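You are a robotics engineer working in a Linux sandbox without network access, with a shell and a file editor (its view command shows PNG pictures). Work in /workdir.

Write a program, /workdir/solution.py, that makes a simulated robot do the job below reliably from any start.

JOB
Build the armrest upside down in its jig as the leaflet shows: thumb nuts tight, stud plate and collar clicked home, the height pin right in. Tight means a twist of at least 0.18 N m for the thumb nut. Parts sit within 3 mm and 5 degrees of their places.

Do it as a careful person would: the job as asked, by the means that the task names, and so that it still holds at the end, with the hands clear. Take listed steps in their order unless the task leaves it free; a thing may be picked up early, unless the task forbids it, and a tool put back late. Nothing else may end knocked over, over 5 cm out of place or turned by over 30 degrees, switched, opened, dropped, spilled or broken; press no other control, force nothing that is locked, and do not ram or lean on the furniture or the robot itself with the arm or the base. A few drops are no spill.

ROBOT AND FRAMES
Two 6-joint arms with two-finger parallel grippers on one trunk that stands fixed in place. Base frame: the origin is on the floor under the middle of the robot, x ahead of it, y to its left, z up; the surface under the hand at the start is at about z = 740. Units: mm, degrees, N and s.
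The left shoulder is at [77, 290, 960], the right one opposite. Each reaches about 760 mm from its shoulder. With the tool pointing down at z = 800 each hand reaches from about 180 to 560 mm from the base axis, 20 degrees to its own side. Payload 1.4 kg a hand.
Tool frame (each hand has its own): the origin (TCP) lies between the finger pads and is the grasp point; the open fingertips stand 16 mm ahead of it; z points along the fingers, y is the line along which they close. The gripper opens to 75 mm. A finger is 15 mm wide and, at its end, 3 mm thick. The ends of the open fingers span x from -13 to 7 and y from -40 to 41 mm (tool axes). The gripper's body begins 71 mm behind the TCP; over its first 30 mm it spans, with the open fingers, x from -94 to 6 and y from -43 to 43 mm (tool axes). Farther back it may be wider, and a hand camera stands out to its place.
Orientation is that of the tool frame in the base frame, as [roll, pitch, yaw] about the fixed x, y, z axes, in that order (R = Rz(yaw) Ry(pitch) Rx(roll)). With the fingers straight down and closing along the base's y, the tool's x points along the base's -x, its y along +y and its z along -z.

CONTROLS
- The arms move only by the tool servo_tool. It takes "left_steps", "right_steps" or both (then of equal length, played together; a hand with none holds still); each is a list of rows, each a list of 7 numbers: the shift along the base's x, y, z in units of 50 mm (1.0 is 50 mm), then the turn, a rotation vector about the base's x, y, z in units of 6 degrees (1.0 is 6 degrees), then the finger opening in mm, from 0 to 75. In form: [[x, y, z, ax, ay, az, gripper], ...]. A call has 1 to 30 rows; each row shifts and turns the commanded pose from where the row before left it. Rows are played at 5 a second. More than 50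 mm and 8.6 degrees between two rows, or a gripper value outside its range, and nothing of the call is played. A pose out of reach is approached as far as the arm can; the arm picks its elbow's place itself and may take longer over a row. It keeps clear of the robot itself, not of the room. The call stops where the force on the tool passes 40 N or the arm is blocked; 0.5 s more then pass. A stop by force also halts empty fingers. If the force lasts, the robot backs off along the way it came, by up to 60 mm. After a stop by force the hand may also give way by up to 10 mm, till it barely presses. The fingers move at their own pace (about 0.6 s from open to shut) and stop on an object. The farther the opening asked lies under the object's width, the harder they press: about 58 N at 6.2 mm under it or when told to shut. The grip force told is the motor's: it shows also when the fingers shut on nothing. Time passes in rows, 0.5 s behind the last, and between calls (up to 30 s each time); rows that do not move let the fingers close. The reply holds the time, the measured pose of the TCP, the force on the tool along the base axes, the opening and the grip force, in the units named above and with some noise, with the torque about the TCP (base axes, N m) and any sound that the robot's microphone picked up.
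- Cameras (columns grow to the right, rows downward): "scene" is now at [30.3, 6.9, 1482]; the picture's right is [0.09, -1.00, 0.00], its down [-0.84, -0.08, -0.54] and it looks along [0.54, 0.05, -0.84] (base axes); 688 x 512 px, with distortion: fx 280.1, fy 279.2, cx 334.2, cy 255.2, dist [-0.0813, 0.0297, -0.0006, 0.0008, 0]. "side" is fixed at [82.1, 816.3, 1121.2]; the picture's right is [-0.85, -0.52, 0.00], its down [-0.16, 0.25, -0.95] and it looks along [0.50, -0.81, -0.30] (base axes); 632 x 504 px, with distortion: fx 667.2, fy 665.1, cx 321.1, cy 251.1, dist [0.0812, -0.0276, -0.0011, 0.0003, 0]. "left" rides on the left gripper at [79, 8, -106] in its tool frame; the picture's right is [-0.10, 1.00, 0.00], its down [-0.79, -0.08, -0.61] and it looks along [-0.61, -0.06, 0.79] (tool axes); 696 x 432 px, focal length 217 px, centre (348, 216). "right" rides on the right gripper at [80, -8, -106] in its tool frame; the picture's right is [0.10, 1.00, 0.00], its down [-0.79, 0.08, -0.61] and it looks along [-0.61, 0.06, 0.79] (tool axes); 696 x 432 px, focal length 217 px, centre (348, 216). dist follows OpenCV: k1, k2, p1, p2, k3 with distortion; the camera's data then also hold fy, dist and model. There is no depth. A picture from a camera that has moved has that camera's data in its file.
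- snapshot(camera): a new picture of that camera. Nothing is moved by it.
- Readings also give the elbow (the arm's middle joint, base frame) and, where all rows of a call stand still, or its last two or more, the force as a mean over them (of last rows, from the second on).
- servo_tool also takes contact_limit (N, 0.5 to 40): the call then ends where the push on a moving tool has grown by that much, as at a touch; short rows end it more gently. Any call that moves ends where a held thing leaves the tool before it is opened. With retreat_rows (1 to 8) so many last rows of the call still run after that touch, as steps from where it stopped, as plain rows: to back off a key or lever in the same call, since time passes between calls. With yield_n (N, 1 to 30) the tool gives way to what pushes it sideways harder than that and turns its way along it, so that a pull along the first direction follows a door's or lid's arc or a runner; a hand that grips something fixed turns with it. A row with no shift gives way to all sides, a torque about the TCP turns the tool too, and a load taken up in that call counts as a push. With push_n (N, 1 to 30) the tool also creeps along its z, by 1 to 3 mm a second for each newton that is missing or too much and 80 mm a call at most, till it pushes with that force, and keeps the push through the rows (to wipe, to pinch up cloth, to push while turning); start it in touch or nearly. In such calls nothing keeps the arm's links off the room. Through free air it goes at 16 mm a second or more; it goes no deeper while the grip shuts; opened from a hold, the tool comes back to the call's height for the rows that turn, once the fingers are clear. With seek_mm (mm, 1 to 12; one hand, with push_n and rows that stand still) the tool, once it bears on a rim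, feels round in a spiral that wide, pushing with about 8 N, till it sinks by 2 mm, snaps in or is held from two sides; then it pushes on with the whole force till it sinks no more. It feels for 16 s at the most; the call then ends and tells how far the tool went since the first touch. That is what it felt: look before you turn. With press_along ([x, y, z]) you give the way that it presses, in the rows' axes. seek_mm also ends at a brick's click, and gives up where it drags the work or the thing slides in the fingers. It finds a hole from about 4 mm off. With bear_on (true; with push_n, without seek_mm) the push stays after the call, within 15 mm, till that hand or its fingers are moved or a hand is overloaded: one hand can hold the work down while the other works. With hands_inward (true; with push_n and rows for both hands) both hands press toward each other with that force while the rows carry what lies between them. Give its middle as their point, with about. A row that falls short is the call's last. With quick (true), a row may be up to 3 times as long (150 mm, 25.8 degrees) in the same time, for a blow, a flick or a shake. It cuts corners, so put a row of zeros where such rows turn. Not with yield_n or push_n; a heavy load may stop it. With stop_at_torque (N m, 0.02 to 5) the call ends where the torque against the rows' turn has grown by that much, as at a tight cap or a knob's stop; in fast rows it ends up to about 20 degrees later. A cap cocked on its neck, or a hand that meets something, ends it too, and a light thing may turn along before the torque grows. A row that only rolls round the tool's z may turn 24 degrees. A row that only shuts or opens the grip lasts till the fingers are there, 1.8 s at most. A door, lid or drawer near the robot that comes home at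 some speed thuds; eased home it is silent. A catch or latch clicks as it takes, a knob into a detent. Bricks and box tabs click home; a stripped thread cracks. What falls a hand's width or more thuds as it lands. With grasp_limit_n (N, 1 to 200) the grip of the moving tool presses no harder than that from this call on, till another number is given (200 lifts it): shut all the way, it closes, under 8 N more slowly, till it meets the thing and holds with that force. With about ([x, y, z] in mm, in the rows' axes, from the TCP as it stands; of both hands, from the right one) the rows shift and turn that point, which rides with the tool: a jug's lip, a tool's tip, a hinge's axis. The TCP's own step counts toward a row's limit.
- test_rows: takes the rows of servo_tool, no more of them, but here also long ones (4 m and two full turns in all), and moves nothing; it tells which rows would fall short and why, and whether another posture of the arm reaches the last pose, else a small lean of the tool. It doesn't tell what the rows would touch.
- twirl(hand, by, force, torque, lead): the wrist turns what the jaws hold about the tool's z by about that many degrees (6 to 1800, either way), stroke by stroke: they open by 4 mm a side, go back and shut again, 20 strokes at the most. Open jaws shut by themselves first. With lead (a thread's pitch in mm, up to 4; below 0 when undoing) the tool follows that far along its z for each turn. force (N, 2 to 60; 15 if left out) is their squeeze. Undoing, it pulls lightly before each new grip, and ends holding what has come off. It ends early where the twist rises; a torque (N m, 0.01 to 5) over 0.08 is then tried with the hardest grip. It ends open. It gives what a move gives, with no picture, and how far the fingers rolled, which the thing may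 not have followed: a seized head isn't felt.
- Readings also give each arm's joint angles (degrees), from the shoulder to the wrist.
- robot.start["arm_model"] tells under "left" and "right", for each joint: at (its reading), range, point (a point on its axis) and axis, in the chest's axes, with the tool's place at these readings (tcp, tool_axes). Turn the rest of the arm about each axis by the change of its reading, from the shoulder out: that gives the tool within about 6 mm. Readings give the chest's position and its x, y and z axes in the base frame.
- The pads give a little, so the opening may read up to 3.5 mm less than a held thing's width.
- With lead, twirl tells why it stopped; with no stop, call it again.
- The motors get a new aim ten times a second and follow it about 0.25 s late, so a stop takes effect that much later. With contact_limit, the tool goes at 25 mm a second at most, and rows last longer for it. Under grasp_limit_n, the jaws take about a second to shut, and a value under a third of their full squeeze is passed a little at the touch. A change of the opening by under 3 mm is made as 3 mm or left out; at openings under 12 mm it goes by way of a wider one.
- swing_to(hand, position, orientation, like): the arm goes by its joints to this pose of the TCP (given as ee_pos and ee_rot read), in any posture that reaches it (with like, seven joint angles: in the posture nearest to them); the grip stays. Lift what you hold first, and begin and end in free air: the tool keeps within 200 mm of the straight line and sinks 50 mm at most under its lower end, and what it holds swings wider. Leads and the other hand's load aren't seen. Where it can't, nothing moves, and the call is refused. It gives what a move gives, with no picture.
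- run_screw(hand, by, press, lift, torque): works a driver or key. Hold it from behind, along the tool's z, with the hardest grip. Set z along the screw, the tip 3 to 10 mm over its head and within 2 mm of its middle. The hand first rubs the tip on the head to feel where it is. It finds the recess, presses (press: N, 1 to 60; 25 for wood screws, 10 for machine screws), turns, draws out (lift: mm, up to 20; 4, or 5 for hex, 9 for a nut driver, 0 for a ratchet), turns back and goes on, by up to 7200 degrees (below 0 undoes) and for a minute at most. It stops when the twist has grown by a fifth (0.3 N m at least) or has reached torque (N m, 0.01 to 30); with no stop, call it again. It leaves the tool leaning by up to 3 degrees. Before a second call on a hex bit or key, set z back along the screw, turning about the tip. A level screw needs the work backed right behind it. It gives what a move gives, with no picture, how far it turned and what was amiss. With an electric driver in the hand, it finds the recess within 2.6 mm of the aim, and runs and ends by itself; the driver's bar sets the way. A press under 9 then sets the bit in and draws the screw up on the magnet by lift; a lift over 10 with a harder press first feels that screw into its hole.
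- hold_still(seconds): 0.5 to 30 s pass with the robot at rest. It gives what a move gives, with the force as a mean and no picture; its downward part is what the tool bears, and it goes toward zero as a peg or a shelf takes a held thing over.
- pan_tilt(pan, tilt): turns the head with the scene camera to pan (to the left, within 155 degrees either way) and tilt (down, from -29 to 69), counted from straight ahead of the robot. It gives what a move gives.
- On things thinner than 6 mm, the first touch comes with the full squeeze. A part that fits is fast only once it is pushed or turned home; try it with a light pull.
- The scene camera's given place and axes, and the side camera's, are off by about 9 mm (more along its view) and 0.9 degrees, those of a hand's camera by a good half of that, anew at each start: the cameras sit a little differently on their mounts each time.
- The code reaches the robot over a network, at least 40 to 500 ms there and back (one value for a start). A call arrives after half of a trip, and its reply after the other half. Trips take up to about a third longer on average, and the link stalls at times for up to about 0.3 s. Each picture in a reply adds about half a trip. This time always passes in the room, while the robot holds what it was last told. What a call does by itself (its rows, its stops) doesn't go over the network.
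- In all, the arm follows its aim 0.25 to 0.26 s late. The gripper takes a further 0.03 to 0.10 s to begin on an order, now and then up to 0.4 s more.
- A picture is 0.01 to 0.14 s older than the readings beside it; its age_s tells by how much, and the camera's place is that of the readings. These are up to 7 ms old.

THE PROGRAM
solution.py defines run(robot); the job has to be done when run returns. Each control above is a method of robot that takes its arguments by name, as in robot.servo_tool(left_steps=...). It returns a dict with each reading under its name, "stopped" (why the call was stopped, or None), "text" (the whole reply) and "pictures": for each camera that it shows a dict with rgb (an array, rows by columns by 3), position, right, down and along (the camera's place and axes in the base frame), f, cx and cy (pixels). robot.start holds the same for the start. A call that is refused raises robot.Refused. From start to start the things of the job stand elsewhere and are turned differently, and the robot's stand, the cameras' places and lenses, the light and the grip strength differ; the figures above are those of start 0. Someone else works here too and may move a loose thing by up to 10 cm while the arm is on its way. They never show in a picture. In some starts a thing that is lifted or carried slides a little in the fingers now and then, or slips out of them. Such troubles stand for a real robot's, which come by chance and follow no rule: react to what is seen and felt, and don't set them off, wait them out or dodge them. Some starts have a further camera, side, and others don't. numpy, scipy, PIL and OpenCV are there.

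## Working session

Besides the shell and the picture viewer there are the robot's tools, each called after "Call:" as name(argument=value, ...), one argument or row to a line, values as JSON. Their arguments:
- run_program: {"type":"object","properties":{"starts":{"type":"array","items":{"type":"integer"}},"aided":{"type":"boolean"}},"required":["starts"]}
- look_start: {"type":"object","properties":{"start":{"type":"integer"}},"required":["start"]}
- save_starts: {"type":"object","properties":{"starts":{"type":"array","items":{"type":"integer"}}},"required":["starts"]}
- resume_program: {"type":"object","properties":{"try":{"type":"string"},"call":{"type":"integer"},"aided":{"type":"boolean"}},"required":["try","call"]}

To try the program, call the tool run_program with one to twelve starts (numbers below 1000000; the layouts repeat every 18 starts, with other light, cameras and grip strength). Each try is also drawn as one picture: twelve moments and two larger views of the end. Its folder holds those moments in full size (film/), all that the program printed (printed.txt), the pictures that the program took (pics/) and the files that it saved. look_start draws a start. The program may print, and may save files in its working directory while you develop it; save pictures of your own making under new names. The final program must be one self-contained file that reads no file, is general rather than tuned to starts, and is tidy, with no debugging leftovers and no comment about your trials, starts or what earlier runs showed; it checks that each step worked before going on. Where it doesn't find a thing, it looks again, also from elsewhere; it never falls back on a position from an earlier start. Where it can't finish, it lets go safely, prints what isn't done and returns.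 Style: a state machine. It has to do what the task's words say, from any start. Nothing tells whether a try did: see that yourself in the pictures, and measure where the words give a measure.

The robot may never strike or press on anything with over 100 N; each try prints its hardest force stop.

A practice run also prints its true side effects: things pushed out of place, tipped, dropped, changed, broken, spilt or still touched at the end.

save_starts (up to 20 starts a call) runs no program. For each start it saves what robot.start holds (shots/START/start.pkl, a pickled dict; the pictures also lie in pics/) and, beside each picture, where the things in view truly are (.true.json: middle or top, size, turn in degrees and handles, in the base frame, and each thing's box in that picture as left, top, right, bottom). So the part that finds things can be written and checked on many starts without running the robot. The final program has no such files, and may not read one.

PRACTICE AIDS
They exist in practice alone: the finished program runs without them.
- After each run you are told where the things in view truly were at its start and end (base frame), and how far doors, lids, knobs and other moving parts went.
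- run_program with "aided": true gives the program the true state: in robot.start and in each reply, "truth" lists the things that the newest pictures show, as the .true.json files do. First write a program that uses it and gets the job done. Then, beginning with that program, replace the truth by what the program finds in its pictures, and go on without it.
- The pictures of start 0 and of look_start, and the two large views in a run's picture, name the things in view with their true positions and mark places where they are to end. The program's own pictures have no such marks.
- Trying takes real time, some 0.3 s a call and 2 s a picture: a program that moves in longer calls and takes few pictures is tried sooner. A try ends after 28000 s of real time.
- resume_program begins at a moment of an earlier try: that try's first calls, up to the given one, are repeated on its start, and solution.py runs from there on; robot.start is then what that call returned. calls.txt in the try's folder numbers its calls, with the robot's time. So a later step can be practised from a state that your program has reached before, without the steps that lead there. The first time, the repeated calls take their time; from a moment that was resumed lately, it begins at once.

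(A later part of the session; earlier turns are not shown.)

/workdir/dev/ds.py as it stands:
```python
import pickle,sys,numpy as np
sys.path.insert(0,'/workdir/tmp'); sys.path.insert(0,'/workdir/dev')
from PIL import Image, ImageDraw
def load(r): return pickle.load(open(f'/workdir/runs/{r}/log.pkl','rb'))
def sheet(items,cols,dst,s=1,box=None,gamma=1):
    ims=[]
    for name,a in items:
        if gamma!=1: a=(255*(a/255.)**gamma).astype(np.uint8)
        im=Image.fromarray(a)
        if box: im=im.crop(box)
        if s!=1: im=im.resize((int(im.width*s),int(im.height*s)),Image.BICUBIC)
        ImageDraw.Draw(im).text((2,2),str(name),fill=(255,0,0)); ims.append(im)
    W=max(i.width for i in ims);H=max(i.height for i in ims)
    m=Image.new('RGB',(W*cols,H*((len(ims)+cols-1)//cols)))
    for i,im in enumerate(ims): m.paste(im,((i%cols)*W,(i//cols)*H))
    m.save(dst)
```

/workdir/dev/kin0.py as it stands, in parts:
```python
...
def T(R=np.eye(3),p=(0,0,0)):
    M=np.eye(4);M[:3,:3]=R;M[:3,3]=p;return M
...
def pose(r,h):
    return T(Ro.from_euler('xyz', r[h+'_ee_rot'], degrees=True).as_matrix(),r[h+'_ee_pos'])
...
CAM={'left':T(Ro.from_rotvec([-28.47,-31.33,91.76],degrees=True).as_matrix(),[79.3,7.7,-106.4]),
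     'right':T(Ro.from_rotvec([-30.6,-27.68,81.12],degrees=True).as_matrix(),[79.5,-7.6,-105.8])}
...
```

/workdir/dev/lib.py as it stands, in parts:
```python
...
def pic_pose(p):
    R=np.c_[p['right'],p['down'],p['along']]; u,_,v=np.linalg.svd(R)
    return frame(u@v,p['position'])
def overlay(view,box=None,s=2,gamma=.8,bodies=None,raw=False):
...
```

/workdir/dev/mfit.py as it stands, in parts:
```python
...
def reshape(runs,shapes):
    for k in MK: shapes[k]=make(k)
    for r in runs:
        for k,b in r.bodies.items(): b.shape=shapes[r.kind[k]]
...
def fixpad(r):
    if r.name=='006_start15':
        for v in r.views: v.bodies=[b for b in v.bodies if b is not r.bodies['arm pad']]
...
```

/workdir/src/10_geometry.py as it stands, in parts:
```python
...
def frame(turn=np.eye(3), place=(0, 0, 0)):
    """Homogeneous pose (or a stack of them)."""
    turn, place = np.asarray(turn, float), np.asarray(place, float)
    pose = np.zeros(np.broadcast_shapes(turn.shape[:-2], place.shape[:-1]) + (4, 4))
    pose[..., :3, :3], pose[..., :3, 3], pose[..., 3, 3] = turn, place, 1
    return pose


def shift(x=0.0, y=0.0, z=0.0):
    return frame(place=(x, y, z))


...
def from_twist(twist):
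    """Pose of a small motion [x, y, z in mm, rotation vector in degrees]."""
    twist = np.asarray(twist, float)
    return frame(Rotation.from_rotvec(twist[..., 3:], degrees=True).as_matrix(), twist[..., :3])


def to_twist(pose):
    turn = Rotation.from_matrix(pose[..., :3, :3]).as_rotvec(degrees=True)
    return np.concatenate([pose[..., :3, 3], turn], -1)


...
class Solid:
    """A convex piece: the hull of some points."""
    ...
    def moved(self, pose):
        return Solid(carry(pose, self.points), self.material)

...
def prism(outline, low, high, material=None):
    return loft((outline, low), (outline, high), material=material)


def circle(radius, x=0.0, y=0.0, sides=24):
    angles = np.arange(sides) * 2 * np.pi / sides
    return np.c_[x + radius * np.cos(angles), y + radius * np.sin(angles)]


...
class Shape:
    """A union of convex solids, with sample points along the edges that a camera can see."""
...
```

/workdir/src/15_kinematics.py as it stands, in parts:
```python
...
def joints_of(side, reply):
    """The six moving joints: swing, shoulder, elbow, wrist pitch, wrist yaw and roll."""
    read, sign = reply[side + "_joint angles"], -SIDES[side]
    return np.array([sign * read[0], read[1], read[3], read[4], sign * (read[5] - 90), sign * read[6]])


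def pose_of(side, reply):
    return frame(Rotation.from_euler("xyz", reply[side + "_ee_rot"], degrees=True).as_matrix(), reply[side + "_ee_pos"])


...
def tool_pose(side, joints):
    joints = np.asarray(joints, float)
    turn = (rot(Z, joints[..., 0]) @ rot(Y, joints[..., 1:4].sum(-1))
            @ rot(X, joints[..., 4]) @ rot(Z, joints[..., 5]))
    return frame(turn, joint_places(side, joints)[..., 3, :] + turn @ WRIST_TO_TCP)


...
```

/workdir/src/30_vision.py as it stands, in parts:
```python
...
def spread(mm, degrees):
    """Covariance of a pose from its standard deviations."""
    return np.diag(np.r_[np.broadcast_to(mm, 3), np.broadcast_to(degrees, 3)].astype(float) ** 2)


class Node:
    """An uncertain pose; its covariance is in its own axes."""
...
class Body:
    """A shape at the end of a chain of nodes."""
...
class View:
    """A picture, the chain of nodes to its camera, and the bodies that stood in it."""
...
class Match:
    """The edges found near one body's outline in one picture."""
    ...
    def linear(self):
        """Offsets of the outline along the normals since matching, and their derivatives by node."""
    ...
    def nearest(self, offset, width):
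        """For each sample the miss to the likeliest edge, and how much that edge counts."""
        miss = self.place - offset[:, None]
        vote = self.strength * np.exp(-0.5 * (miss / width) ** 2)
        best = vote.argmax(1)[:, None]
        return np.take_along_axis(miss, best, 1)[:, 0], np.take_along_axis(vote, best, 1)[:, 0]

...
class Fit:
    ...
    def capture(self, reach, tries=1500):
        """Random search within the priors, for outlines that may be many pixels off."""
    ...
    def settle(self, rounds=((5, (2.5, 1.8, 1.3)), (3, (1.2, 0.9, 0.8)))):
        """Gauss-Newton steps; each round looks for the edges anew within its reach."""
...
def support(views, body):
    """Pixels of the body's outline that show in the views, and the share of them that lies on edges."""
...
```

View /workdir/tmp/a.png

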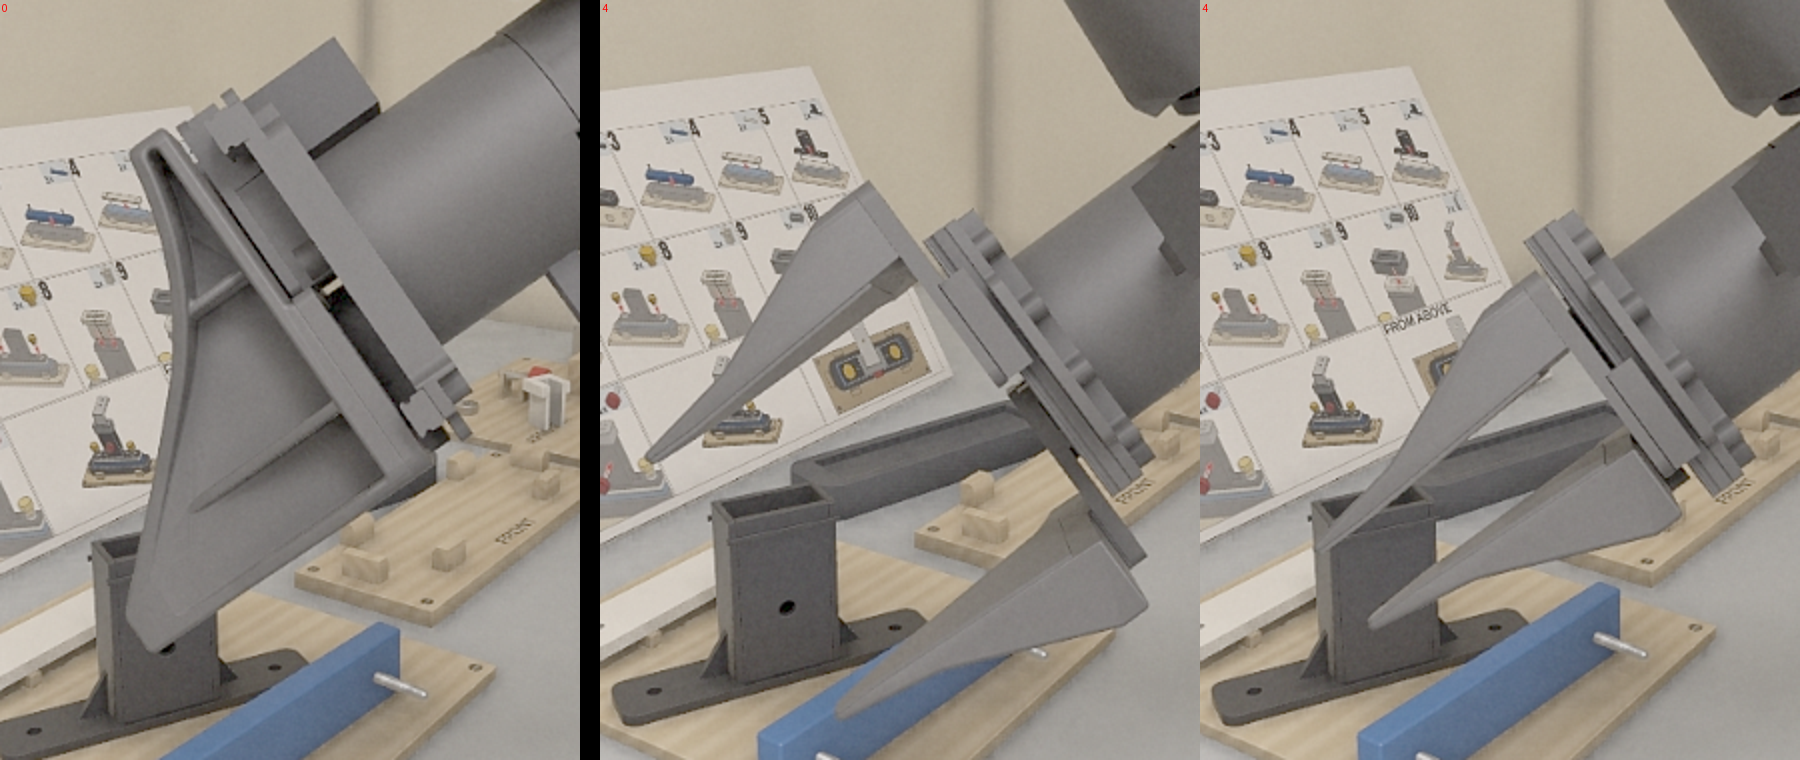

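```bash
cd /workdir; cat > dev/gfit.py <<'E'
from lib import *
import kin0,json,os
ZS=[0,5,18,36,52,60,66,74]   # distance back from tip
G=dict(zt=10.,mr=28.5,mz0=-90.,mz1=-139.,px0=-88.,px1=0.,py=38.,pz0=-79.,pz1=-87.,cs=11.,cx=86.,cy=8.,cz=-115.,bx0=-96.,bx1=-74.,by=16.,bz1=-118.)
for k,(hi,lo,yi,yo,yl) in enumerate([(0,-5,0,2,2),(2,-9,0,3,3),(2,-20,0,6,6),(2,-36,.5,11,10),(2,-52,1,19,15),(2,-68,2,21,13),(2,-88,2,21,12),(2,-90,2,21,12)]):
    G.update({f'hi{k}':hi,f'lo{k}':lo,f'yi{k}':yi,f'yo{k}':yo,f'yl{k}':yl})
if os.path.exists('/workdir/dev/gpar.json'): G.update(json.load(open('/workdir/dev/gpar.json')))
def finger(g,s):
    sec=[[(g[f'{a}{k}'],s*g[f'{b}{k}'],g['zt']-d) for a,b in (('hi','yi'),('hi','yo'),('lo','yl'),('lo','yi'))] for k,d in enumerate(ZS)]
    return [Solid(a+b) for a,b in zip(sec,sec[1:])]
def palm(g,s=0):
    c=box((-g['cs'],g['cs']),(-g['cs'],g['cs']),(-g['cs'],g['cs'])).moved(frame(kin0.CAM['left'][:3,:3],(g['cx'],g['cy'],g['cz'])))
    return [prism(circle(g['mr'],-44,0,32),g['mz1']-55,g['mz0']),box((g['px0'],g['px1']),(-g['py'],g['py']),(g['pz1'],g['pz0'])),c,box((g['bx0'],g['bx1']),(-g['by'],g['by']),(g['bz1'],g['pz1']))]
MKG={1:lambda g:finger(g,1),-1:lambda g:finger(g,-1),0:palm}
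def shapes(): return {k:Shape(f(G)) for k,f in MKG.items()}
def corners(k,g): return np.vstack([s.points for s in MKG[k](g)])
def handbodies(S,tool,gap,palm=1.):
    out=[]
    for k in (1,-1,0):
        b=Body(S[k],[tool,Node(shift(0,k*gap/2,0))],1. if k else palm,0 if k or palm else 4); b.k=k; out.append(b)
    return out
def bundle(views,nodes,names,reach,widths,sig=2.):
    ix={n:6*i for i,n in enumerate(nodes)}; N=6*len(nodes); NP=len(names); dV={}
    for k in MKG:
        base=corners(k,G); d={}
        for j,nm in enumerate(names):
            q=dict(G); q[nm]+=.01; c=(corners(k,q)-base)/.01
            if np.abs(c).max()>1e-6: d[j]=c
        dV[k]=d
    ms=[m for m in (Match(v,b,reach) for v in views for b in v.bodies if b.trust) if len(m.index)]
    dp=np.zeros(NP)
    for w in widths:
        H=np.zeros((N+NP,N+NP)); g=np.zeros(N+NP)
        for n in nodes:
            i=ix[n]; I=np.linalg.inv(n.cov); H[i:i+6,i:i+6]+=I; g[i:i+6]-=I@to_twist(inv(n.prior)@n.pose)
        H[N:,N:]+=np.eye(NP)/sig**2; g[N:]-=dp/sig**2
        for m in ms:
            off,sl=m.linear(); sh=m.body.shape; cols=[];J=[]
            for n,j in sl.items():
                if n in ix: cols+=list(range(ix[n],ix[n]+6)); J.append(j)
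            push=m.push@(inv(m.view.pose)@m.body.pose)[:3,:3]; e=sh.ends[m.index]; t=sh.share[m.index,None]
            for j,c in dV[m.body.k].items():
                col=np.sum(push*(c[e[:,0]]*(1-t)+c[e[:,1]]*t),1); cols.append(N+j); J.append(col[:,None]); off=off+col*dp[j]
            J=np.hstack(J); miss,vote=m.nearest(off,w); W=vote*m.weight/(25*.25)*m.body.trust
            H[np.ix_(cols,cols)]+=J.T@(W[:,None]*J); g[cols]+=J.T@(W*miss)
        st=np.linalg.solve(H,g)
        for n in nodes: n.pose=n.pose@from_twist(st[ix[n]:ix[n]+6])
        dp+=st[N:]
    for nm,d in zip(names,dp): G[nm]+=float(d)
    S=shapes()
    for v in views:
        for b in v.bodies: b.shape=S[b.k]
def sideviews():
    L=load('007_start0'); S=shapes(); V=[]; nodes=[]
    for i,l in enumerate(L):
        if i%2==0: n=Node(kin0.pose(l['read'],'left'),spread(10,3)); n.prior=n.pose.copy(); nodes.append(n)
        V.append(View(l['pic'],[Node(pic_pose(l['pic']))],handbodies(S,n,l['read']['left_finger_gap'])))
    return V,nodes
E
cat > tmp/g1.py <<'E'
import sys; sys.path.insert(0,'dev')
from gfit import *
V,nodes=sideviews()
for k,n in enumerate(nodes):
    f=Fit(V[2*k:2*k+2],[n]); f.capture(50,3000); f.capture(14); f.settle(((8,(4,3,2)),(5,(2,1.5))))
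    print(k,to_twist(inv(n.prior)@n.pose),[round(support(V[2*k:2*k+2],b)[1],2) for b in V[2*k].bodies])
pickle.dump([n.pose for n in nodes],open('tmp/gn.pkl','wb'))
sheet([(i,overlay(V[i],s=1,gamma=.55)) for i in (0,4,6,8,10,12)],3,'tmp/a.png')
E
timeout 500 python tmp/g1.py
```

```text
0 [ 11.18 -13.67   2.25   0.96   1.16  -0.76] [np.float64(0.25), np.float64(0.19), np.float64(0.41)]
1 [-3.92 -2.7   5.08 -0.27  0.73 -4.83] [np.float64(0.19), np.float64(0.26), np.float64(0.25)]
2 [  1.94 -10.94   1.82   1.02   3.51   1.1 ] [np.float64(0.29), np.float64(0.24), np.float64(0.51)]
3 [ 7.92 11.96  6.   -1.55  1.19  0.32] [np.float64(0.22), np.float64(0.22), np.float64(0.4)]
4 [10.1   7.77  6.23 -0.54  0.5   3.19] [np.float64(0.2), np.float64(0.28), np.float64(0.3)]
5 [12.87 -7.06  0.56 -2.49  6.44  2.09] [np.float64(0.3), np.float64(0.25), np.float64(0.31)]
6 [ 6.03 -4.14  6.95  1.36  3.9   2.21] [np.float64(0.16), np.float64(0.29), np.float64(0.37)]
7 [22.41 -1.21  7.28 -0.26  3.    0.99] [np.float64(0.23), np.float64(0.31), np.float64(0.29)]
8 [-2.36 11.45  9.09 -0.51 -0.67 -0.82] [np.float64(0.26), np.float64(0.24), np.float64(0.26)]
9 [14.3  -6.91  6.09  2.17  2.12  1.84] [np.float64(0.23), np.float64(0.26), np.float64(0.28)]
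10 [-8.46  3.84 12.7  -0.87  0.19  2.58] [np.float64(0.22), np.float64(0.26), np.float64(0.21)]
11 [ 3.27 -6.27 11.64  0.25  1.02  2.2 ] [np.float64(0.35), np.float64(0.24), np.float64(0.29)]
12 [ 8.72 11.49  3.99 -1.06  4.16  2.93] [np.float64(0.25), np.float64(0.26), np.float64(0.29)]
```

View /workdir/tmp/a.png

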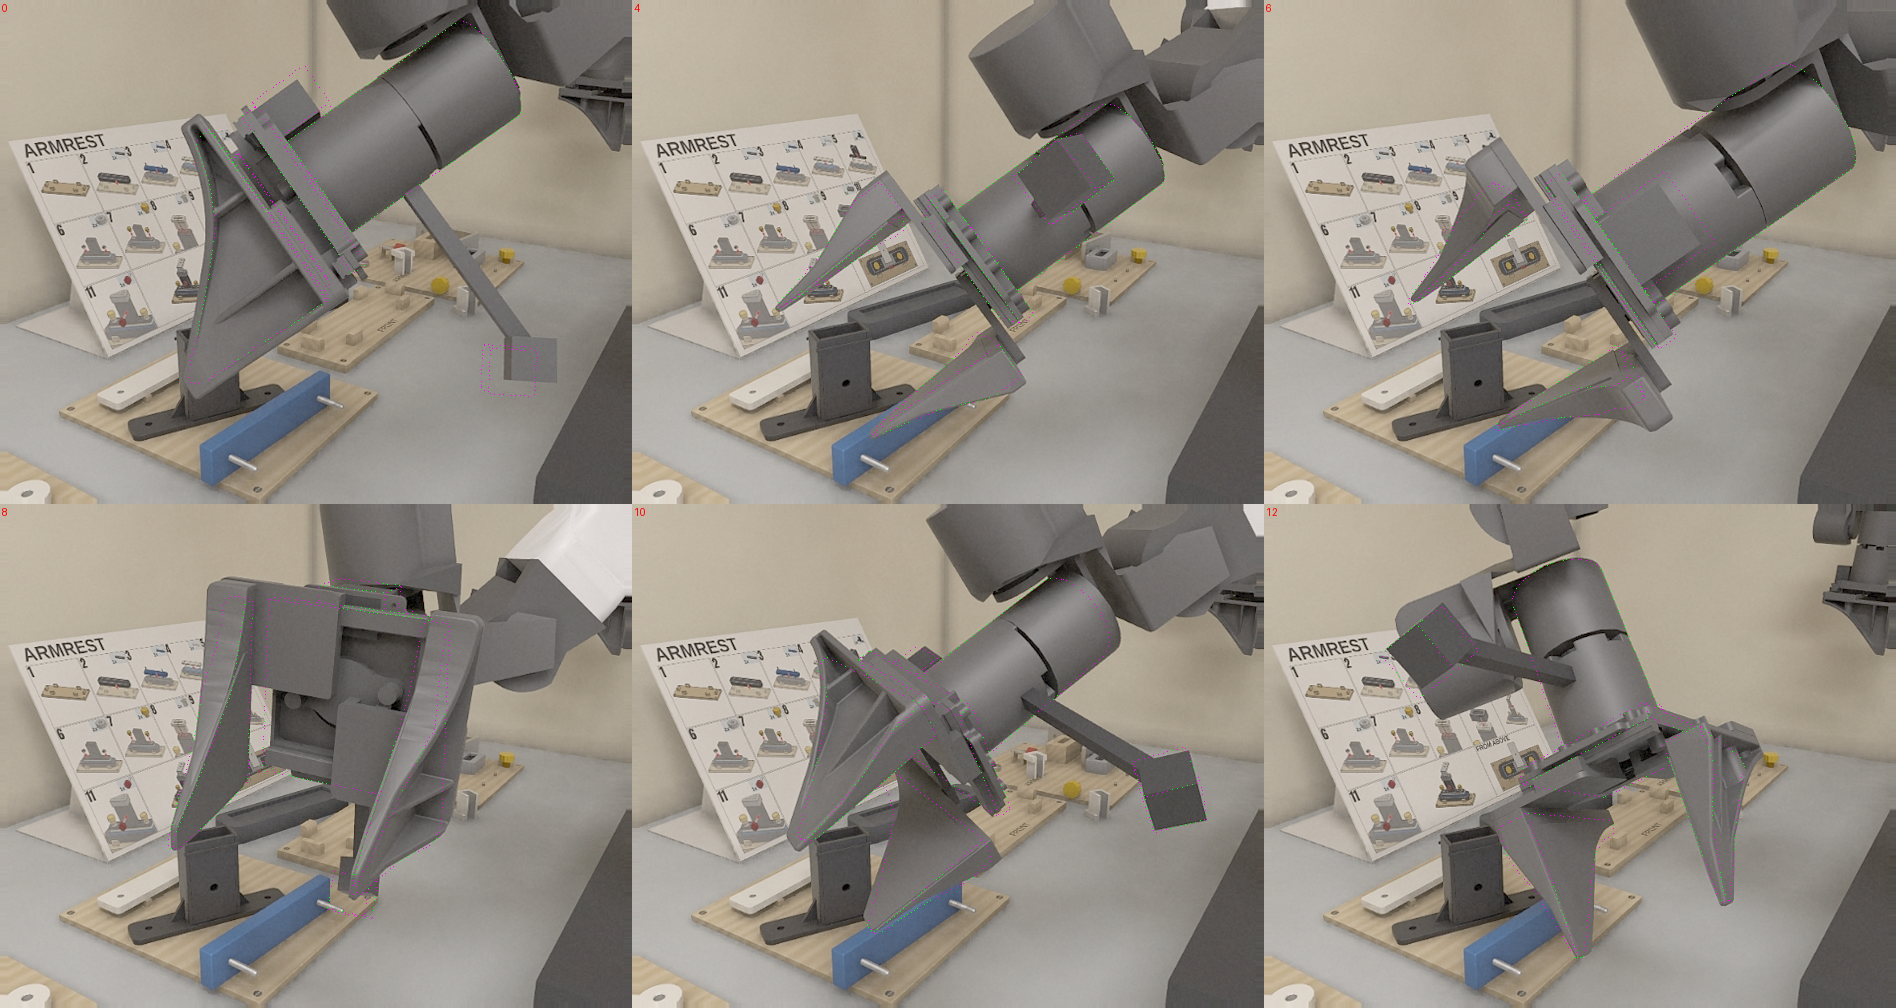

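```bash
cd /workdir; cat > tmp/g2.py <<'E'
import sys; sys.path.insert(0,'dev')
from gfit import *
V,nodes=sideviews()
for n,p in zip(nodes,pickle.load(open('tmp/gn.pkl','rb'))): n.pose=p
names=[k for k in G if k not in ('mz1',)]
for it,(r,w) in enumerate([(14,(8,6)),(12,(6,4)),(10,(5,3)),(8,(4,3)),(6,(3,2)),(6,(3,2)),(5,(2,1.5)),(5,(2,1.5)),(4,(1.5,1.2)),(4,(1.5,1)),(3,(1,1))]):
    bundle(V,nodes,names,r,w)
    if it in (3,5):
        for k,n in enumerate(nodes):
            n.cov=spread(4,2); f=Fit(V[2*k:2*k+2],[n]); f.capture(16); f.settle(); n.cov=spread(10,3)
for k,n in enumerate(nodes): print(k,to_twist(inv(n.prior)@n.pose),np.array([support(V[2*k:2*k+2],b)[1] for b in V[2*k].bodies]))
print({k:round(v,1) for k,v in G.items() if not k[-1].isdigit() or k[0] in 'mpb'})
for k,d in enumerate(ZS): print(round(G['zt']-d,1),[round(G[f'{a}{k}'],1) for a in ('hi','lo','yi','yo','yl')])
json.dump(G,open('dev/gpar.json','w')); pickle.dump([n.pose for n in nodes],open('tmp/gn.pkl','wb'))
# gauge: true = Ccam^-1 * fk(q+dq) * Goff
from scipy.optimize import least_squares
L=load('007_start0'); Q=np.array([joints_of('left',l['read']) for l in L[::2]]); P=np.array([n.pose for n in nodes]); c=pic_pose(L[0]['pic'])
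def res(x):
    pred=c@from_twist(x[:6])@inv(c)@tool_pose('left',Q+x[6:12])@from_twist(x[12:18])
    return np.r_[(to_twist(inv(pred)@P)/[1.5,1.5,1.5,.5,.5,.5]).ravel(),x[:6]/[9,9,9,1,1,1],x[6:12]/[1,2,2,3,2,.001],x[12:]/10]
s=least_squares(res,np.zeros(18),loss='soft_l1'); print(s.x[:6],s.x[6:12],s.x[12:]); print(s.fun[:78].reshape(-1,6).std(0)*[1.5,1.5,1.5,.5,.5,.5], np.sqrt(np.diag(np.linalg.inv(s.jac.T@s.jac)))[12:])
sheet([(i,overlay(V[i],(130,60,430,460),s=2,gamma=.55)) for i in (0,5,6)],3,'tmp/a.png')
E
timeout 570 python tmp/g2.py
```

```text
0 [ 11.81 -13.1   -1.95  -0.69   1.56  -0.51] [0.33 0.2  0.4 ]
1 [-4.75  7.34  5.   -1.33 -0.1  -7.03] [0.28 0.19 0.27]
2 [ -5.4  -11.58  -1.3    1.09   2.68   0.73] [0.41 0.35 0.53]
3 [12.42 11.88  3.57 -1.38  0.63  0.53] [0.32 0.3  0.48]
4 [ 6.5   7.71  0.25 -0.12 -0.3   3.24] [0.23 0.35 0.34]
5 [  4.79 -11.08  -3.4   -0.85   3.32   2.65] [0.31 0.33 0.49]
6 [-1.43 -3.16  2.57  1.92  3.74  2.21] [0.3  0.35 0.44]
7 [20.2  -2.4   0.75  0.42  2.93  0.14] [0.25 0.37 0.42]
8 [ 3.02 20.    2.98 -2.16  0.79  1.83] [0.3  0.24 0.33]
9 [ 10.62 -24.46 -14.04  -0.37   1.2    1.05] [0.33 0.24 0.23]
10 [-5.32  8.93  2.33 -1.17 -0.09  1.89] [0.32 0.28 0.31]
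11 [-5.98 -6.47  0.4   0.19  0.38  2.4 ] [0.36 0.39 0.36]
12 [13.46 11.38 -2.21 -0.55  2.04  2.28] [0.32 0.37 0.44]
{'zt': 12.6, 'mr': 28.7, 'mz0': -85.2, 'mz1': -139.0, 'px0': -91.3, 'px1': 0.5, 'py': 36.7, 'pz0': -75.7, 'pz1': -84.0, 'cs': 10.6, 'cx': 88.8, 'cy': 8.4, 'cz': -114.7, 'bx0': -93.8, 'bx1': -71.3, 'by': 14.0, 'bz1': -113.1}
12.6 [6.2, -5.4, -0.0, 2.7, 2.9]
7.6 [6.5, -10.1, -0.2, 3.8, 3.8]
-5.4 [6.4, -21.7, 0.2, 5.8, 5.5]
-23.4 [6.4, -37.7, 1.4, 11.4, 10.7]
-39.4 [6.4, -52.5, 2.3, 18.1, 18.5]
-47.4 [6.5, -66.0, 3.3, 21.3, 21.1]
-53.4 [5.1, -91.9, 4.1, 24.7, 11.6]
-61.4 [10.3, -91.6, 4.1, 23.3, 16.6]
[-0.77 -2.26  2.09 -0.23  0.09  0.75] [-0.58 -0.05  1.43  0.8  -1.04  0.  ] [ 1.75 -0.11  1.16 -0.16  0.99  0.5 ]
[2.48 5.92 4.09 0.76 1.11 2.09] [0.83 0.8  1.64 0.22 0.34 0.4 ]
```

View /workdir/tmp/a.png

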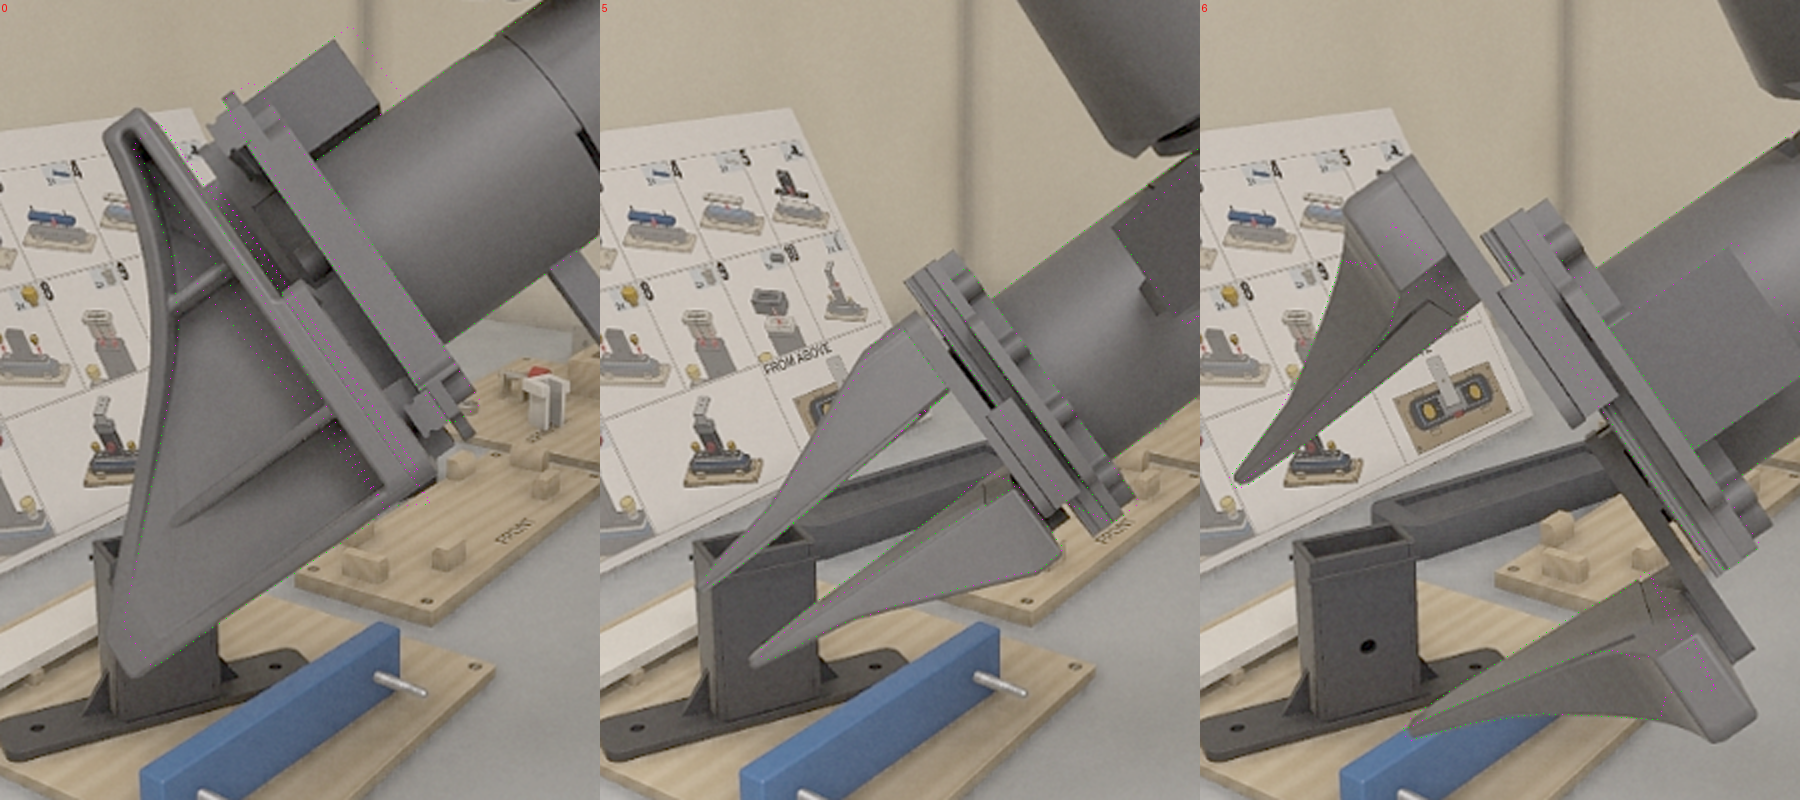

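```bash
cd /workdir; cat > tmp/g3.py <<'E'
import sys; sys.path.insert(0,'dev')
import gfit
from gfit import *
V,nodes=sideviews()
for n,p in zip(nodes,pickle.load(open('tmp/gn.pkl','rb'))): n.pose=p
S=shapes(); HV=[]; mounts=[]
def add(h,pics):
    m=Node(kin0.CAM[h].copy(),spread(4,.5)); m.prior=m.pose.copy(); m.h=h; t=Node(np.eye(4))
    vs=[View(p,[t,m],handbodies(S,t,g,0.)) for p,g in pics]
    for v in vs: v.bodies[2].blur=8
    f=Fit(vs,[m]); f.capture(24); f.capture(8); f.settle(); HV.extend(vs); mounts.append(m); m.vs=vs
for nm in ('006_start0','006_start2','006_start15'):
    L=load(nm)
    for h in SIDES: add(h,[(l['pic'],l['read'][h+'_finger_gap']) for l in L if l['cam']==h and l['tag']=='grip'])
for s in (1,3,4,5,6,7,8,9,10,11,12,13,14,16,17,18,19,20,35,36,53,1001,54321):
    st=pickle.load(open(f'shots/{s}/start.pkl','rb'))
    for h in SIDES: add(h,[(st['pictures'][h],st[h+'_finger_gap'])])
def rep():
    for h in SIDES:
        e=np.array([np.r_[m.pose[:3,3]-m.prior[:3,3],Rotation.from_matrix(m.pose[:3,:3]@m.prior[:3,:3].T).as_rotvec(degrees=True)] for m in mounts if m.h==h]); print(h,e.mean(0),e.std(0))
    print(np.array([np.mean([support(m.vs,b)[1] for b in m.vs[0].bodies[:2]]) for m in mounts]))
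rep()
names=[k for k in G if k not in ('mz1',)]
for v in HV[24:]:
    for b in v.bodies: b.trust*=.5
for it,(r,w) in enumerate([(6,(3,2)),(5,(2,1.5)),(5,(2,1.5)),(4,(1.5,1.2)),(4,(1.5,1)),(3,(1,1)),(3,(1,.8))]):
    bundle(V+HV,nodes+mounts,names,r,w)
rep()
print({k:round(v,1) for k,v in G.items() if not k[-1].isdigit() or k[0] in 'mpb'})
for k,d in enumerate(ZS): print(round(G['zt']-d,1),[round(G[f'{a}{k}'],1) for a in ('hi','lo','yi','yo','yl')])
json.dump(G,open('dev/gpar2.json','w'))
sheet([(i,overlay(HV[i],(170,170,540,400),s=2,gamma=.55)) for i in (0,2,3,12)],2,'tmp/a.png')
E
timeout 570 python tmp/g3.py
```

```text
left [0. 0. 0. 0. 0. 0.] [0. 0. 0. 0. 0. 0.]
right [0. 0. 0. 0. 0. 0.] [0. 0. 0. 0. 0. 0.]
[0. 0. 0. 0. 0. 0. 0. 0. 0. 0. 0. 0. 0. 0. 0. 0. 0. 0. 0. 0. 0. 0. 0. 0. 0. 0. 0. 0. 0. 0. 0. 0. 0. 0. 0. 0. 0. 0. 0. 0. 0. 0. 0. 0. 0. 0. 0. 0. 0. 0. 0. 0.]
left [0. 0. 0. 0. 0. 0.] [0. 0. 0. 0. 0. 0.]
right [0. 0. 0. 0. 0. 0.] [0. 0. 0. 0. 0. 0.]
[0. 0. 0. 0. 0. 0. 0. 0. 0. 0. 0. 0. 0. 0. 0. 0. 0. 0. 0. 0. 0. 0. 0. 0. 0. 0. 0. 0. 0. 0. 0. 0. 0. 0. 0. 0. 0. 0. 0. 0. 0. 0. 0. 0. 0. 0. 0. 0. 0. 0. 0. 0.]
{'zt': 12.5, 'mr': 28.7, 'mz0': -85.4, 'mz1': -139.0, 'px0': -91.6, 'px1': 0.3, 'py': 36.7, 'pz0': -75.7, 'pz1': -84.0, 'cs': 10.6, 'cx': 88.6, 'cy': 8.2, 'cz': -114.7, 'bx0': -93.6, 'bx1': -71.3, 'by': 14.0, 'bz1': -113.2}
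12.5 [5.9, -5.5, -0.0, 2.9, 3.0]
7.5 [6.2, -10.3, -0.1, 3.8, 3.8]
-5.5 [6.2, -21.9, 0.2, 5.8, 5.5]
-23.5 [6.2, -37.8, 1.4, 11.4, 10.7]
-39.5 [6.2, -52.7, 2.3, 18.2, 18.5]
-47.5 [6.4, -65.6, 3.2, 21.3, 21.1]
-53.5 [5.3, -92.0, 4.2, 24.7, 11.0]
-61.5 [10.3, -91.8, 4.1, 23.9, 16.6]
```

View /workdir/tmp/a.png

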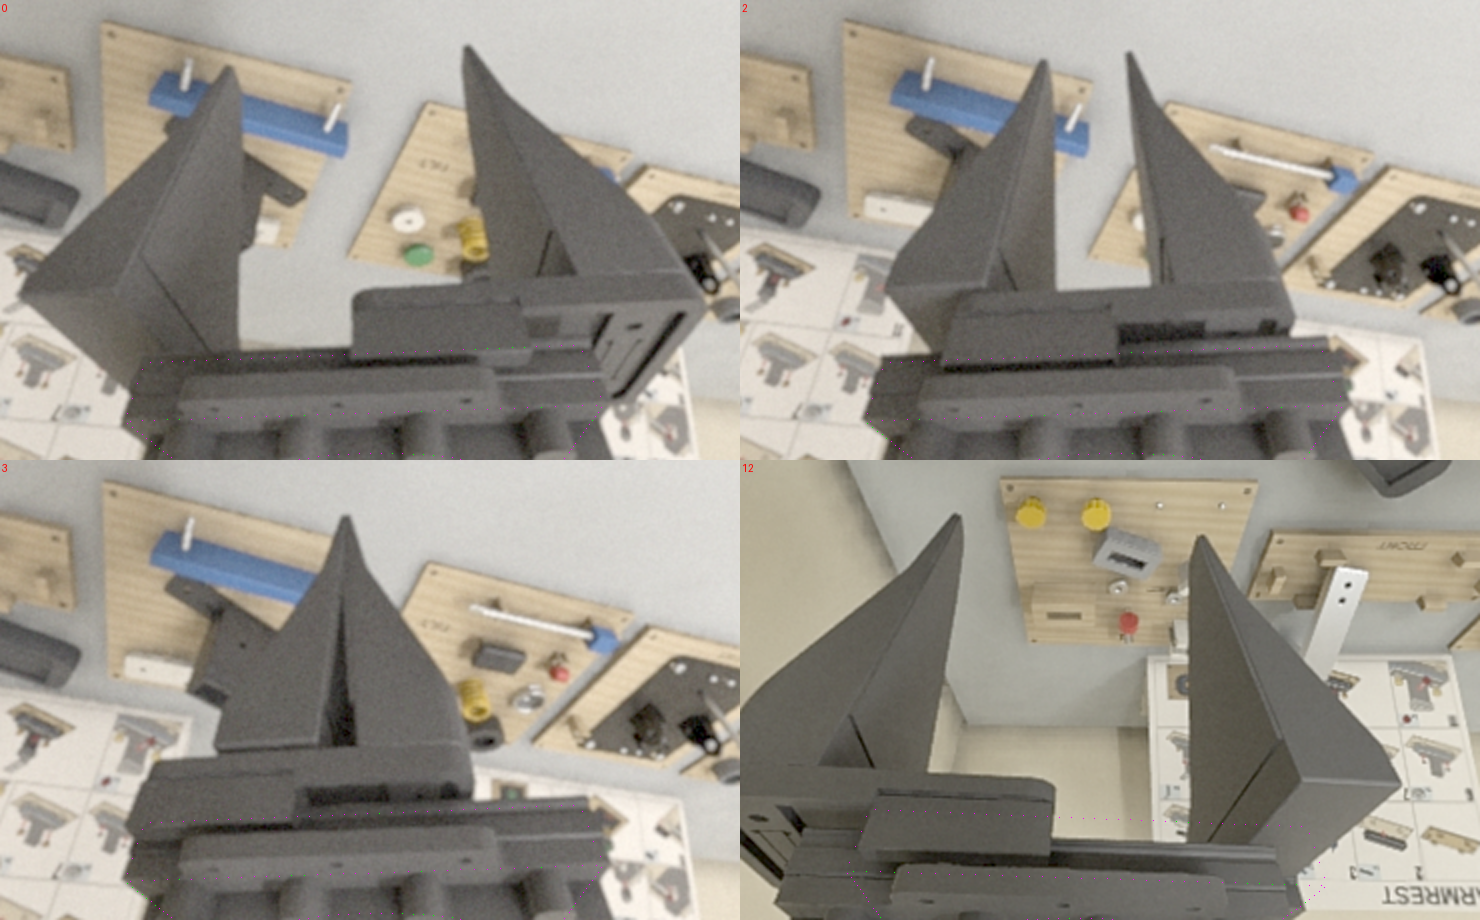

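```bash
cd /workdir; cat > tmp/g4.py <<'E'
import sys; sys.path.insert(0,'dev')
from lib import *
for s in (0,1,2,3,4,5,6,7,15,17,18,35,1001,54321):
    st=pickle.load(open(f'shots/{s}/start.pkl','rb')); o=[]
    for h in SIDES:
        p=st['pictures'][h]; m=inv(pose_of(h,st))@pic_pose(p); o+=[p['rgb'].shape[:2],round(p['f'],1),p['cx'],p['cy'],p.get('dist'),to_twist(m).round(1)]
    print(s,*o)
print(st['pictures']['left'].keys(), st.keys())
E
python tmp/g4.py
```

```text
0 (432, 696) 217.1 348.0 216.0 None [  79.5    7.5 -107.8  -28.4  -31.4   91.9] (432, 696) 217.1 348.0 216.0 None [  79.7   -6.4 -105.3  -30.6  -27.8   81.2]
1 (432, 696) 217.1 348.0 216.0 None [  79.7    7.6 -107.6  -28.5  -31.3   91.7] (432, 696) 217.1 348.0 216.0 None [  77.7   -6.9 -104.3  -30.6  -27.7   81. ]
2 (432, 696) 217.1 348.0 216.0 None [  79.5    7.3 -107.5  -28.4  -31.2   91.8] (432, 696) 217.1 348.0 216.0 None [  79.6   -7.  -105.7  -30.6  -27.6   81.1]
3 (432, 696) 217.1 348.0 216.0 None [  79.5    7.8 -107.3  -28.5  -31.4   91.8] (432, 696) 217.1 348.0 216.0 None [  80.2   -7.1 -105.8  -30.6  -27.8   81.1]
4 (432, 696) 217.1 348.0 216.0 None [  79.7    7.7 -107.2  -28.5  -31.3   91.8] (432, 696) 217.1 348.0 216.0 None [  78.4   -7.4 -105.5  -30.5  -27.6   81.2]
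5 (432, 696) 217.1 348.0 216.0 None [  79.3    7.7 -107.5  -28.4  -31.5   91.8] (432, 696) 217.1 348.0 216.0 None [  80.7   -7.7 -105.6  -30.5  -27.8   81.2]
6 (432, 696) 217.1 348.0 216.0 None [  79.6    8.2 -107.4  -28.5  -31.3   91.7] (432, 696) 217.1 348.0 216.0 None [  78.9   -8.7 -105.5  -30.6  -27.7   81.1]
7 (432, 696) 217.1 348.0 216.0 None [  79.4    7.9 -107.6  -28.4  -31.3   91.7] (432, 696) 217.1 348.0 216.0 None [  79.9   -8.3 -105.9  -30.6  -27.7   81.1]
15 (432, 696) 217.1 348.0 216.0 None [  79.9    8.  -107.7  -28.4  -31.4   91.7] (432, 696) 217.1 348.0 216.0 None [  78.1   -8.2 -105.6  -30.6  -27.7   81. ]
17 (432, 696) 217.1 348.0 216.0 None [  79.9    7.7 -107.5  -28.4  -31.4   91.7] (432, 696) 217.1 348.0 216.0 None [  77.4   -7.4 -104.2  -30.5  -27.8   81. ]
18 (432, 696) 217.1 348.0 216.0 None [  79.5    7.8 -107.2  -28.6  -31.3   91.8] (432, 696) 217.1 348.0 216.0 None [  79.8   -8.7 -105.5  -30.7  -27.7   81.1]
35 (432, 696) 217.1 348.0 216.0 None [  79.4    7.7 -107.4  -28.4  -31.3   91.8] (432, 696) 217.1 348.0 216.0 None [  80.    -8.7 -105.5  -30.6  -27.6   81.1]
1001 (432, 696) 217.1 348.0 216.0 None [  79.8    8.  -107.4  -28.4  -31.4   91.8] (432, 696) 217.1 348.0 216.0 None [  78.6   -7.6 -105.4  -30.5  -27.7   81.2]
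54321 (432, 696) 217.1 348.0 216.0 None [  79.2    8.  -107.8  -28.4  -31.4   91.7] (432, 696) 217.1 348.0 216.0 None [  80.5   -7.7 -105.2  -30.5  -27.8   81.1]
dict_keys(['position', 'right', 'down', 'along', 'f', 'cx', 'cy', 'age_s', 'rgb']) dict_keys(['stopped', 'text', 'time', 'left_ee_pos', 'left_ee_rot', 'left_contact_force', 'left_torque', 'left_finger_gap', 'left_grip_force', 'left_joint angles', 'left_elbow', 'right_ee_pos', 'right_ee_rot', 'right_contact_force', 'right_torque', 'right_finger_gap', 'right_grip_force', 'right_joint angles', 'right_elbow', 'chest position', 'chest axes', 'head pan, tilt', 'pictures', 'arm_model'])
```

```bash
cd /workdir; python - <<'E'
s=open('dev/gfit.py').read()
s=s.replace("MKG={1:lambda g:finger(g,1),-1:lambda g:finger(g,-1),0:palm}","MKG={1:lambda g:finger(g,1),-1:lambda g:finger(g,-1),0:palm,2:lambda g:[box((-92,10),(-45,45),(-90,-60))]}")
s=s.replace("for k in (1,-1,0):\n        b=Body(S[k],[tool,Node(shift(0,k*gap/2,0))],1. if k else palm,0 if k or palm else 4); b.k=k; out.append(b)","for k in (1,-1,0 if palm else 2):\n        b=Body(S[k],[tool,Node(shift(0,k*gap/2*(k<2),0))],float(k<2)); b.k=k; out.append(b)")
open('dev/gfit.py','w').write(s)
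s=open('tmp/g3.py').read().replace("blur=8","blur=2").replace("f.capture(24)","f.capture(30)")
open('tmp/g3.py','w').write(s)
E
timeout 570 python tmp/g3.py
```

```text
left [ 0.15 -0.22 -1.72  0.23  0.23  0.14] [3.39 2.68 4.82 0.29 0.24 0.25]
right [-0.47  1.31 -1.75  0.15  0.24  0.26] [3.46 3.29 4.22 0.28 0.24 0.28]
[0.25 0.24 0.32 0.28 0.27 0.25 0.59 0.44 0.6  0.65 0.57 0.62 0.65 0.58 0.62 0.68 0.55 0.65 0.7  0.58 0.57 0.63 0.57 0.62 0.63 0.62 0.54 0.63 0.69 0.61 0.6  0.57 0.57
 0.69 0.61 0.68 0.66 0.56 0.51 0.6  0.57 0.67 0.69 0.63 0.63 0.57 0.66 0.67 0.59 0.64 0.5  0.61]
left [-0.02 -0.54 -1.1   0.18 -0.03  0.02] [3.43 2.67 5.02 0.25 0.16 0.21]
right [-0.62  0.85 -1.3   0.03 -0.04  0.11] [3.48 3.   4.31 0.23 0.22 0.18]
[0.26 0.27 0.31 0.29 0.27 0.26 0.62 0.55 0.64 0.67 0.61 0.67 0.68 0.61 0.69 0.74 0.62 0.69 0.75 0.65 0.61 0.67 0.61 0.66 0.67 0.67 0.61 0.71 0.74 0.65 0.67 0.61 0.6
 0.71 0.67 0.72 0.69 0.62 0.54 0.65 0.64 0.72 0.72 0.66 0.68 0.6  0.72 0.73 0.64 0.67 0.55 0.65]
{'zt': 12.3, 'mr': 28.6, 'mz0': -85.5, 'mz1': -139.0, 'px0': -91.5, 'px1': -0.0, 'py': 36.5, 'pz0': -75.8, 'pz1': -84.1, 'cs': 10.5, 'cx': 88.0, 'cy': 8.4, 'cz': -114.5, 'bx0': -93.6, 'bx1': -71.3, 'by': 13.9, 'bz1': -113.3}
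12.3 [6.4, -5.5, -0.3, 2.2, 2.9]
7.3 [5.8, -10.4, -0.2, 3.8, 3.6]
-5.7 [5.9, -22.0, 0.1, 5.4, 5.4]
-23.7 [6.0, -37.9, 1.2, 11.3, 10.4]
-39.7 [6.0, -52.7, 2.3, 18.4, 18.4]
-47.7 [6.1, -65.4, 2.8, 21.5, 20.8]
-53.7 [5.3, -92.1, 3.9, 24.4, 11.0]
-61.7 [9.1, -91.7, 4.0, 22.1, 16.8]
```

View /workdir/tmp/a.png

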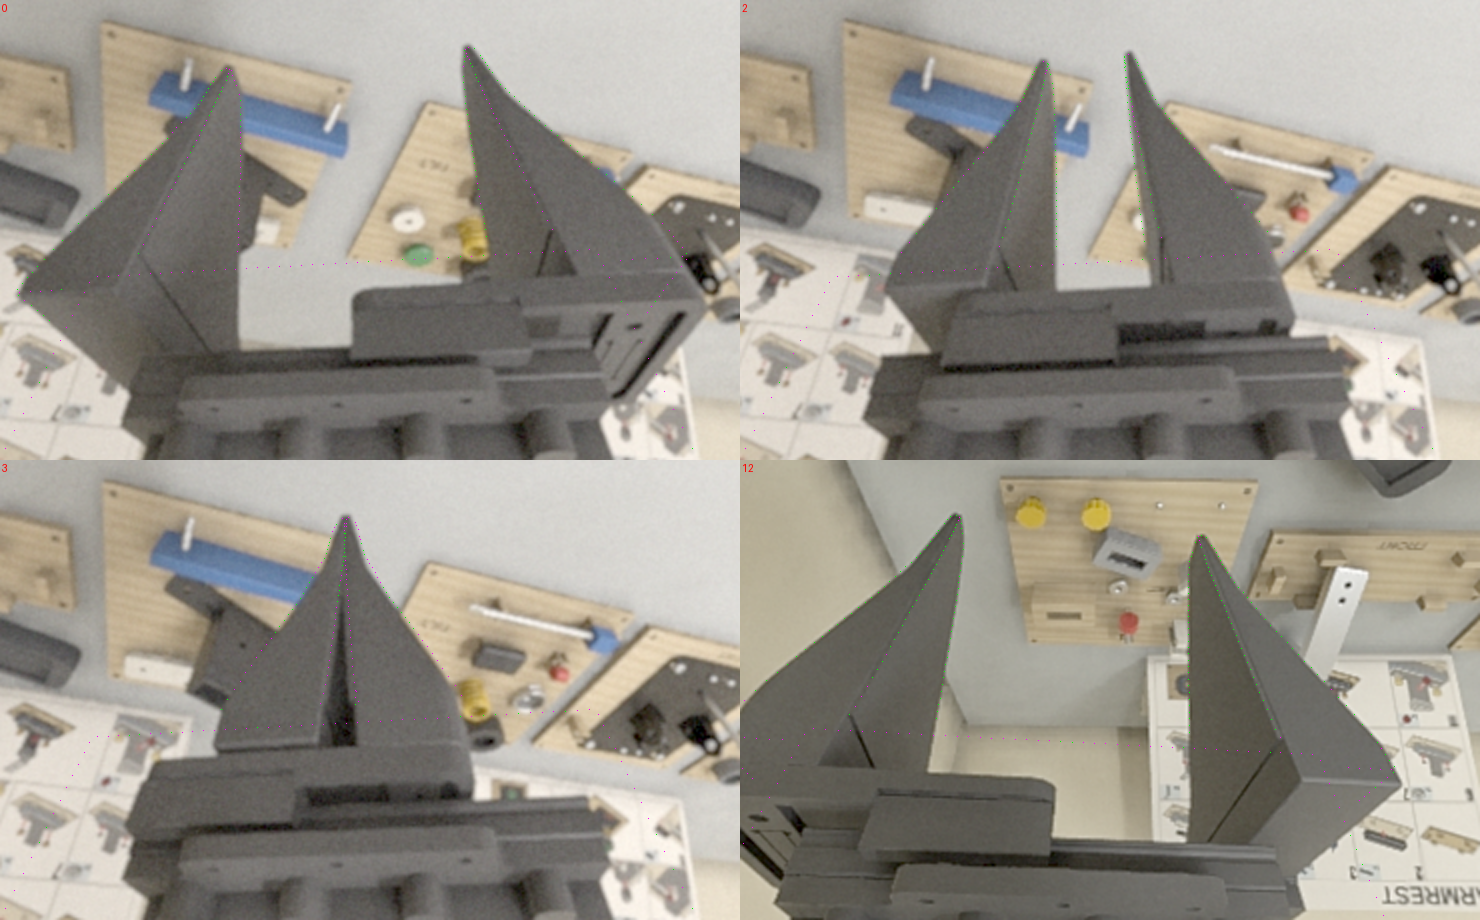

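```bash
cd /workdir; cp dev/gpar2.json dev/gpar.json; cat > tmp/g5.py <<'E'
import sys; sys.path.insert(0,'dev')
from gfit import *
S=shapes()
for nm in ('006_start0','006_start2','006_start15'):
    L=load(nm)
    for h in SIDES:
        m=Node(kin0.CAM[h].copy(),spread(4,.5)); t=Node(np.eye(4))
        ls=[l for l in L if l['cam']==h and l['tag']=='grip']
        vs=[View(l['pic'],[t,m],handbodies(S,t,l['read'][h+'_finger_gap'],0.)) for l in ls]
        f=Fit(vs[:1],[m]); f.capture(30); f.capture(8); f.settle()
        o=[]
        for v,l in list(zip(vs,ls))[1:]:
            ns=[b.chain[1] for b in v.bodies[:2]]
            for n in ns: n.cov=spread((.01,3,.01),(.01,.01,.01))
            f=Fit([v],ns); f.capture(10); f.settle(); o+=[l['read'][h+'_finger_gap'],np.array([n.pose[1,3] for n in ns]),round(support([v],v.bodies[0])[1],2)]
        print(nm,h,ls[0]['read'][h+'_finger_gap'],*o)
E
timeout 570 python tmp/g5.py
```

```text
006_start0 left 74.9 50.0 [ 25.06 -25.15] 0.7 24.8 [ 12.53 -12.79] 0.69 0.0 [-1.36  0.95] 0.68
006_start0 right 74.9 50.0 [ 25.13 -25.02] 0.73 24.8 [ 12.7  -12.66] 0.71 0.0 [-1.16  0.93] 0.67
006_start2 left 75.0 49.9 [ 25.04 -25.05] 0.71 25.1 [ 12.78 -12.61] 0.73 0.0 [-0.85  1.04] 0.73
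006_start2 right 75.0 49.9 [ 25.08 -24.99] 0.78 25.1 [ 12.71 -12.53] 0.7 0.0 [-0.95  1.15] 0.69
006_start15 left 75.0 50.1 [ 25.14 -25.11] 0.68 24.9 [ 12.68 -12.68] 0.81 0.0 [-0.99  0.91] 0.66
006_start15 right 75.0 50.1 [ 25.1  -25.05] 0.73 24.9 [ 12.75 -12.61] 0.74 0.0 [-1.02  0.89] 0.68
```

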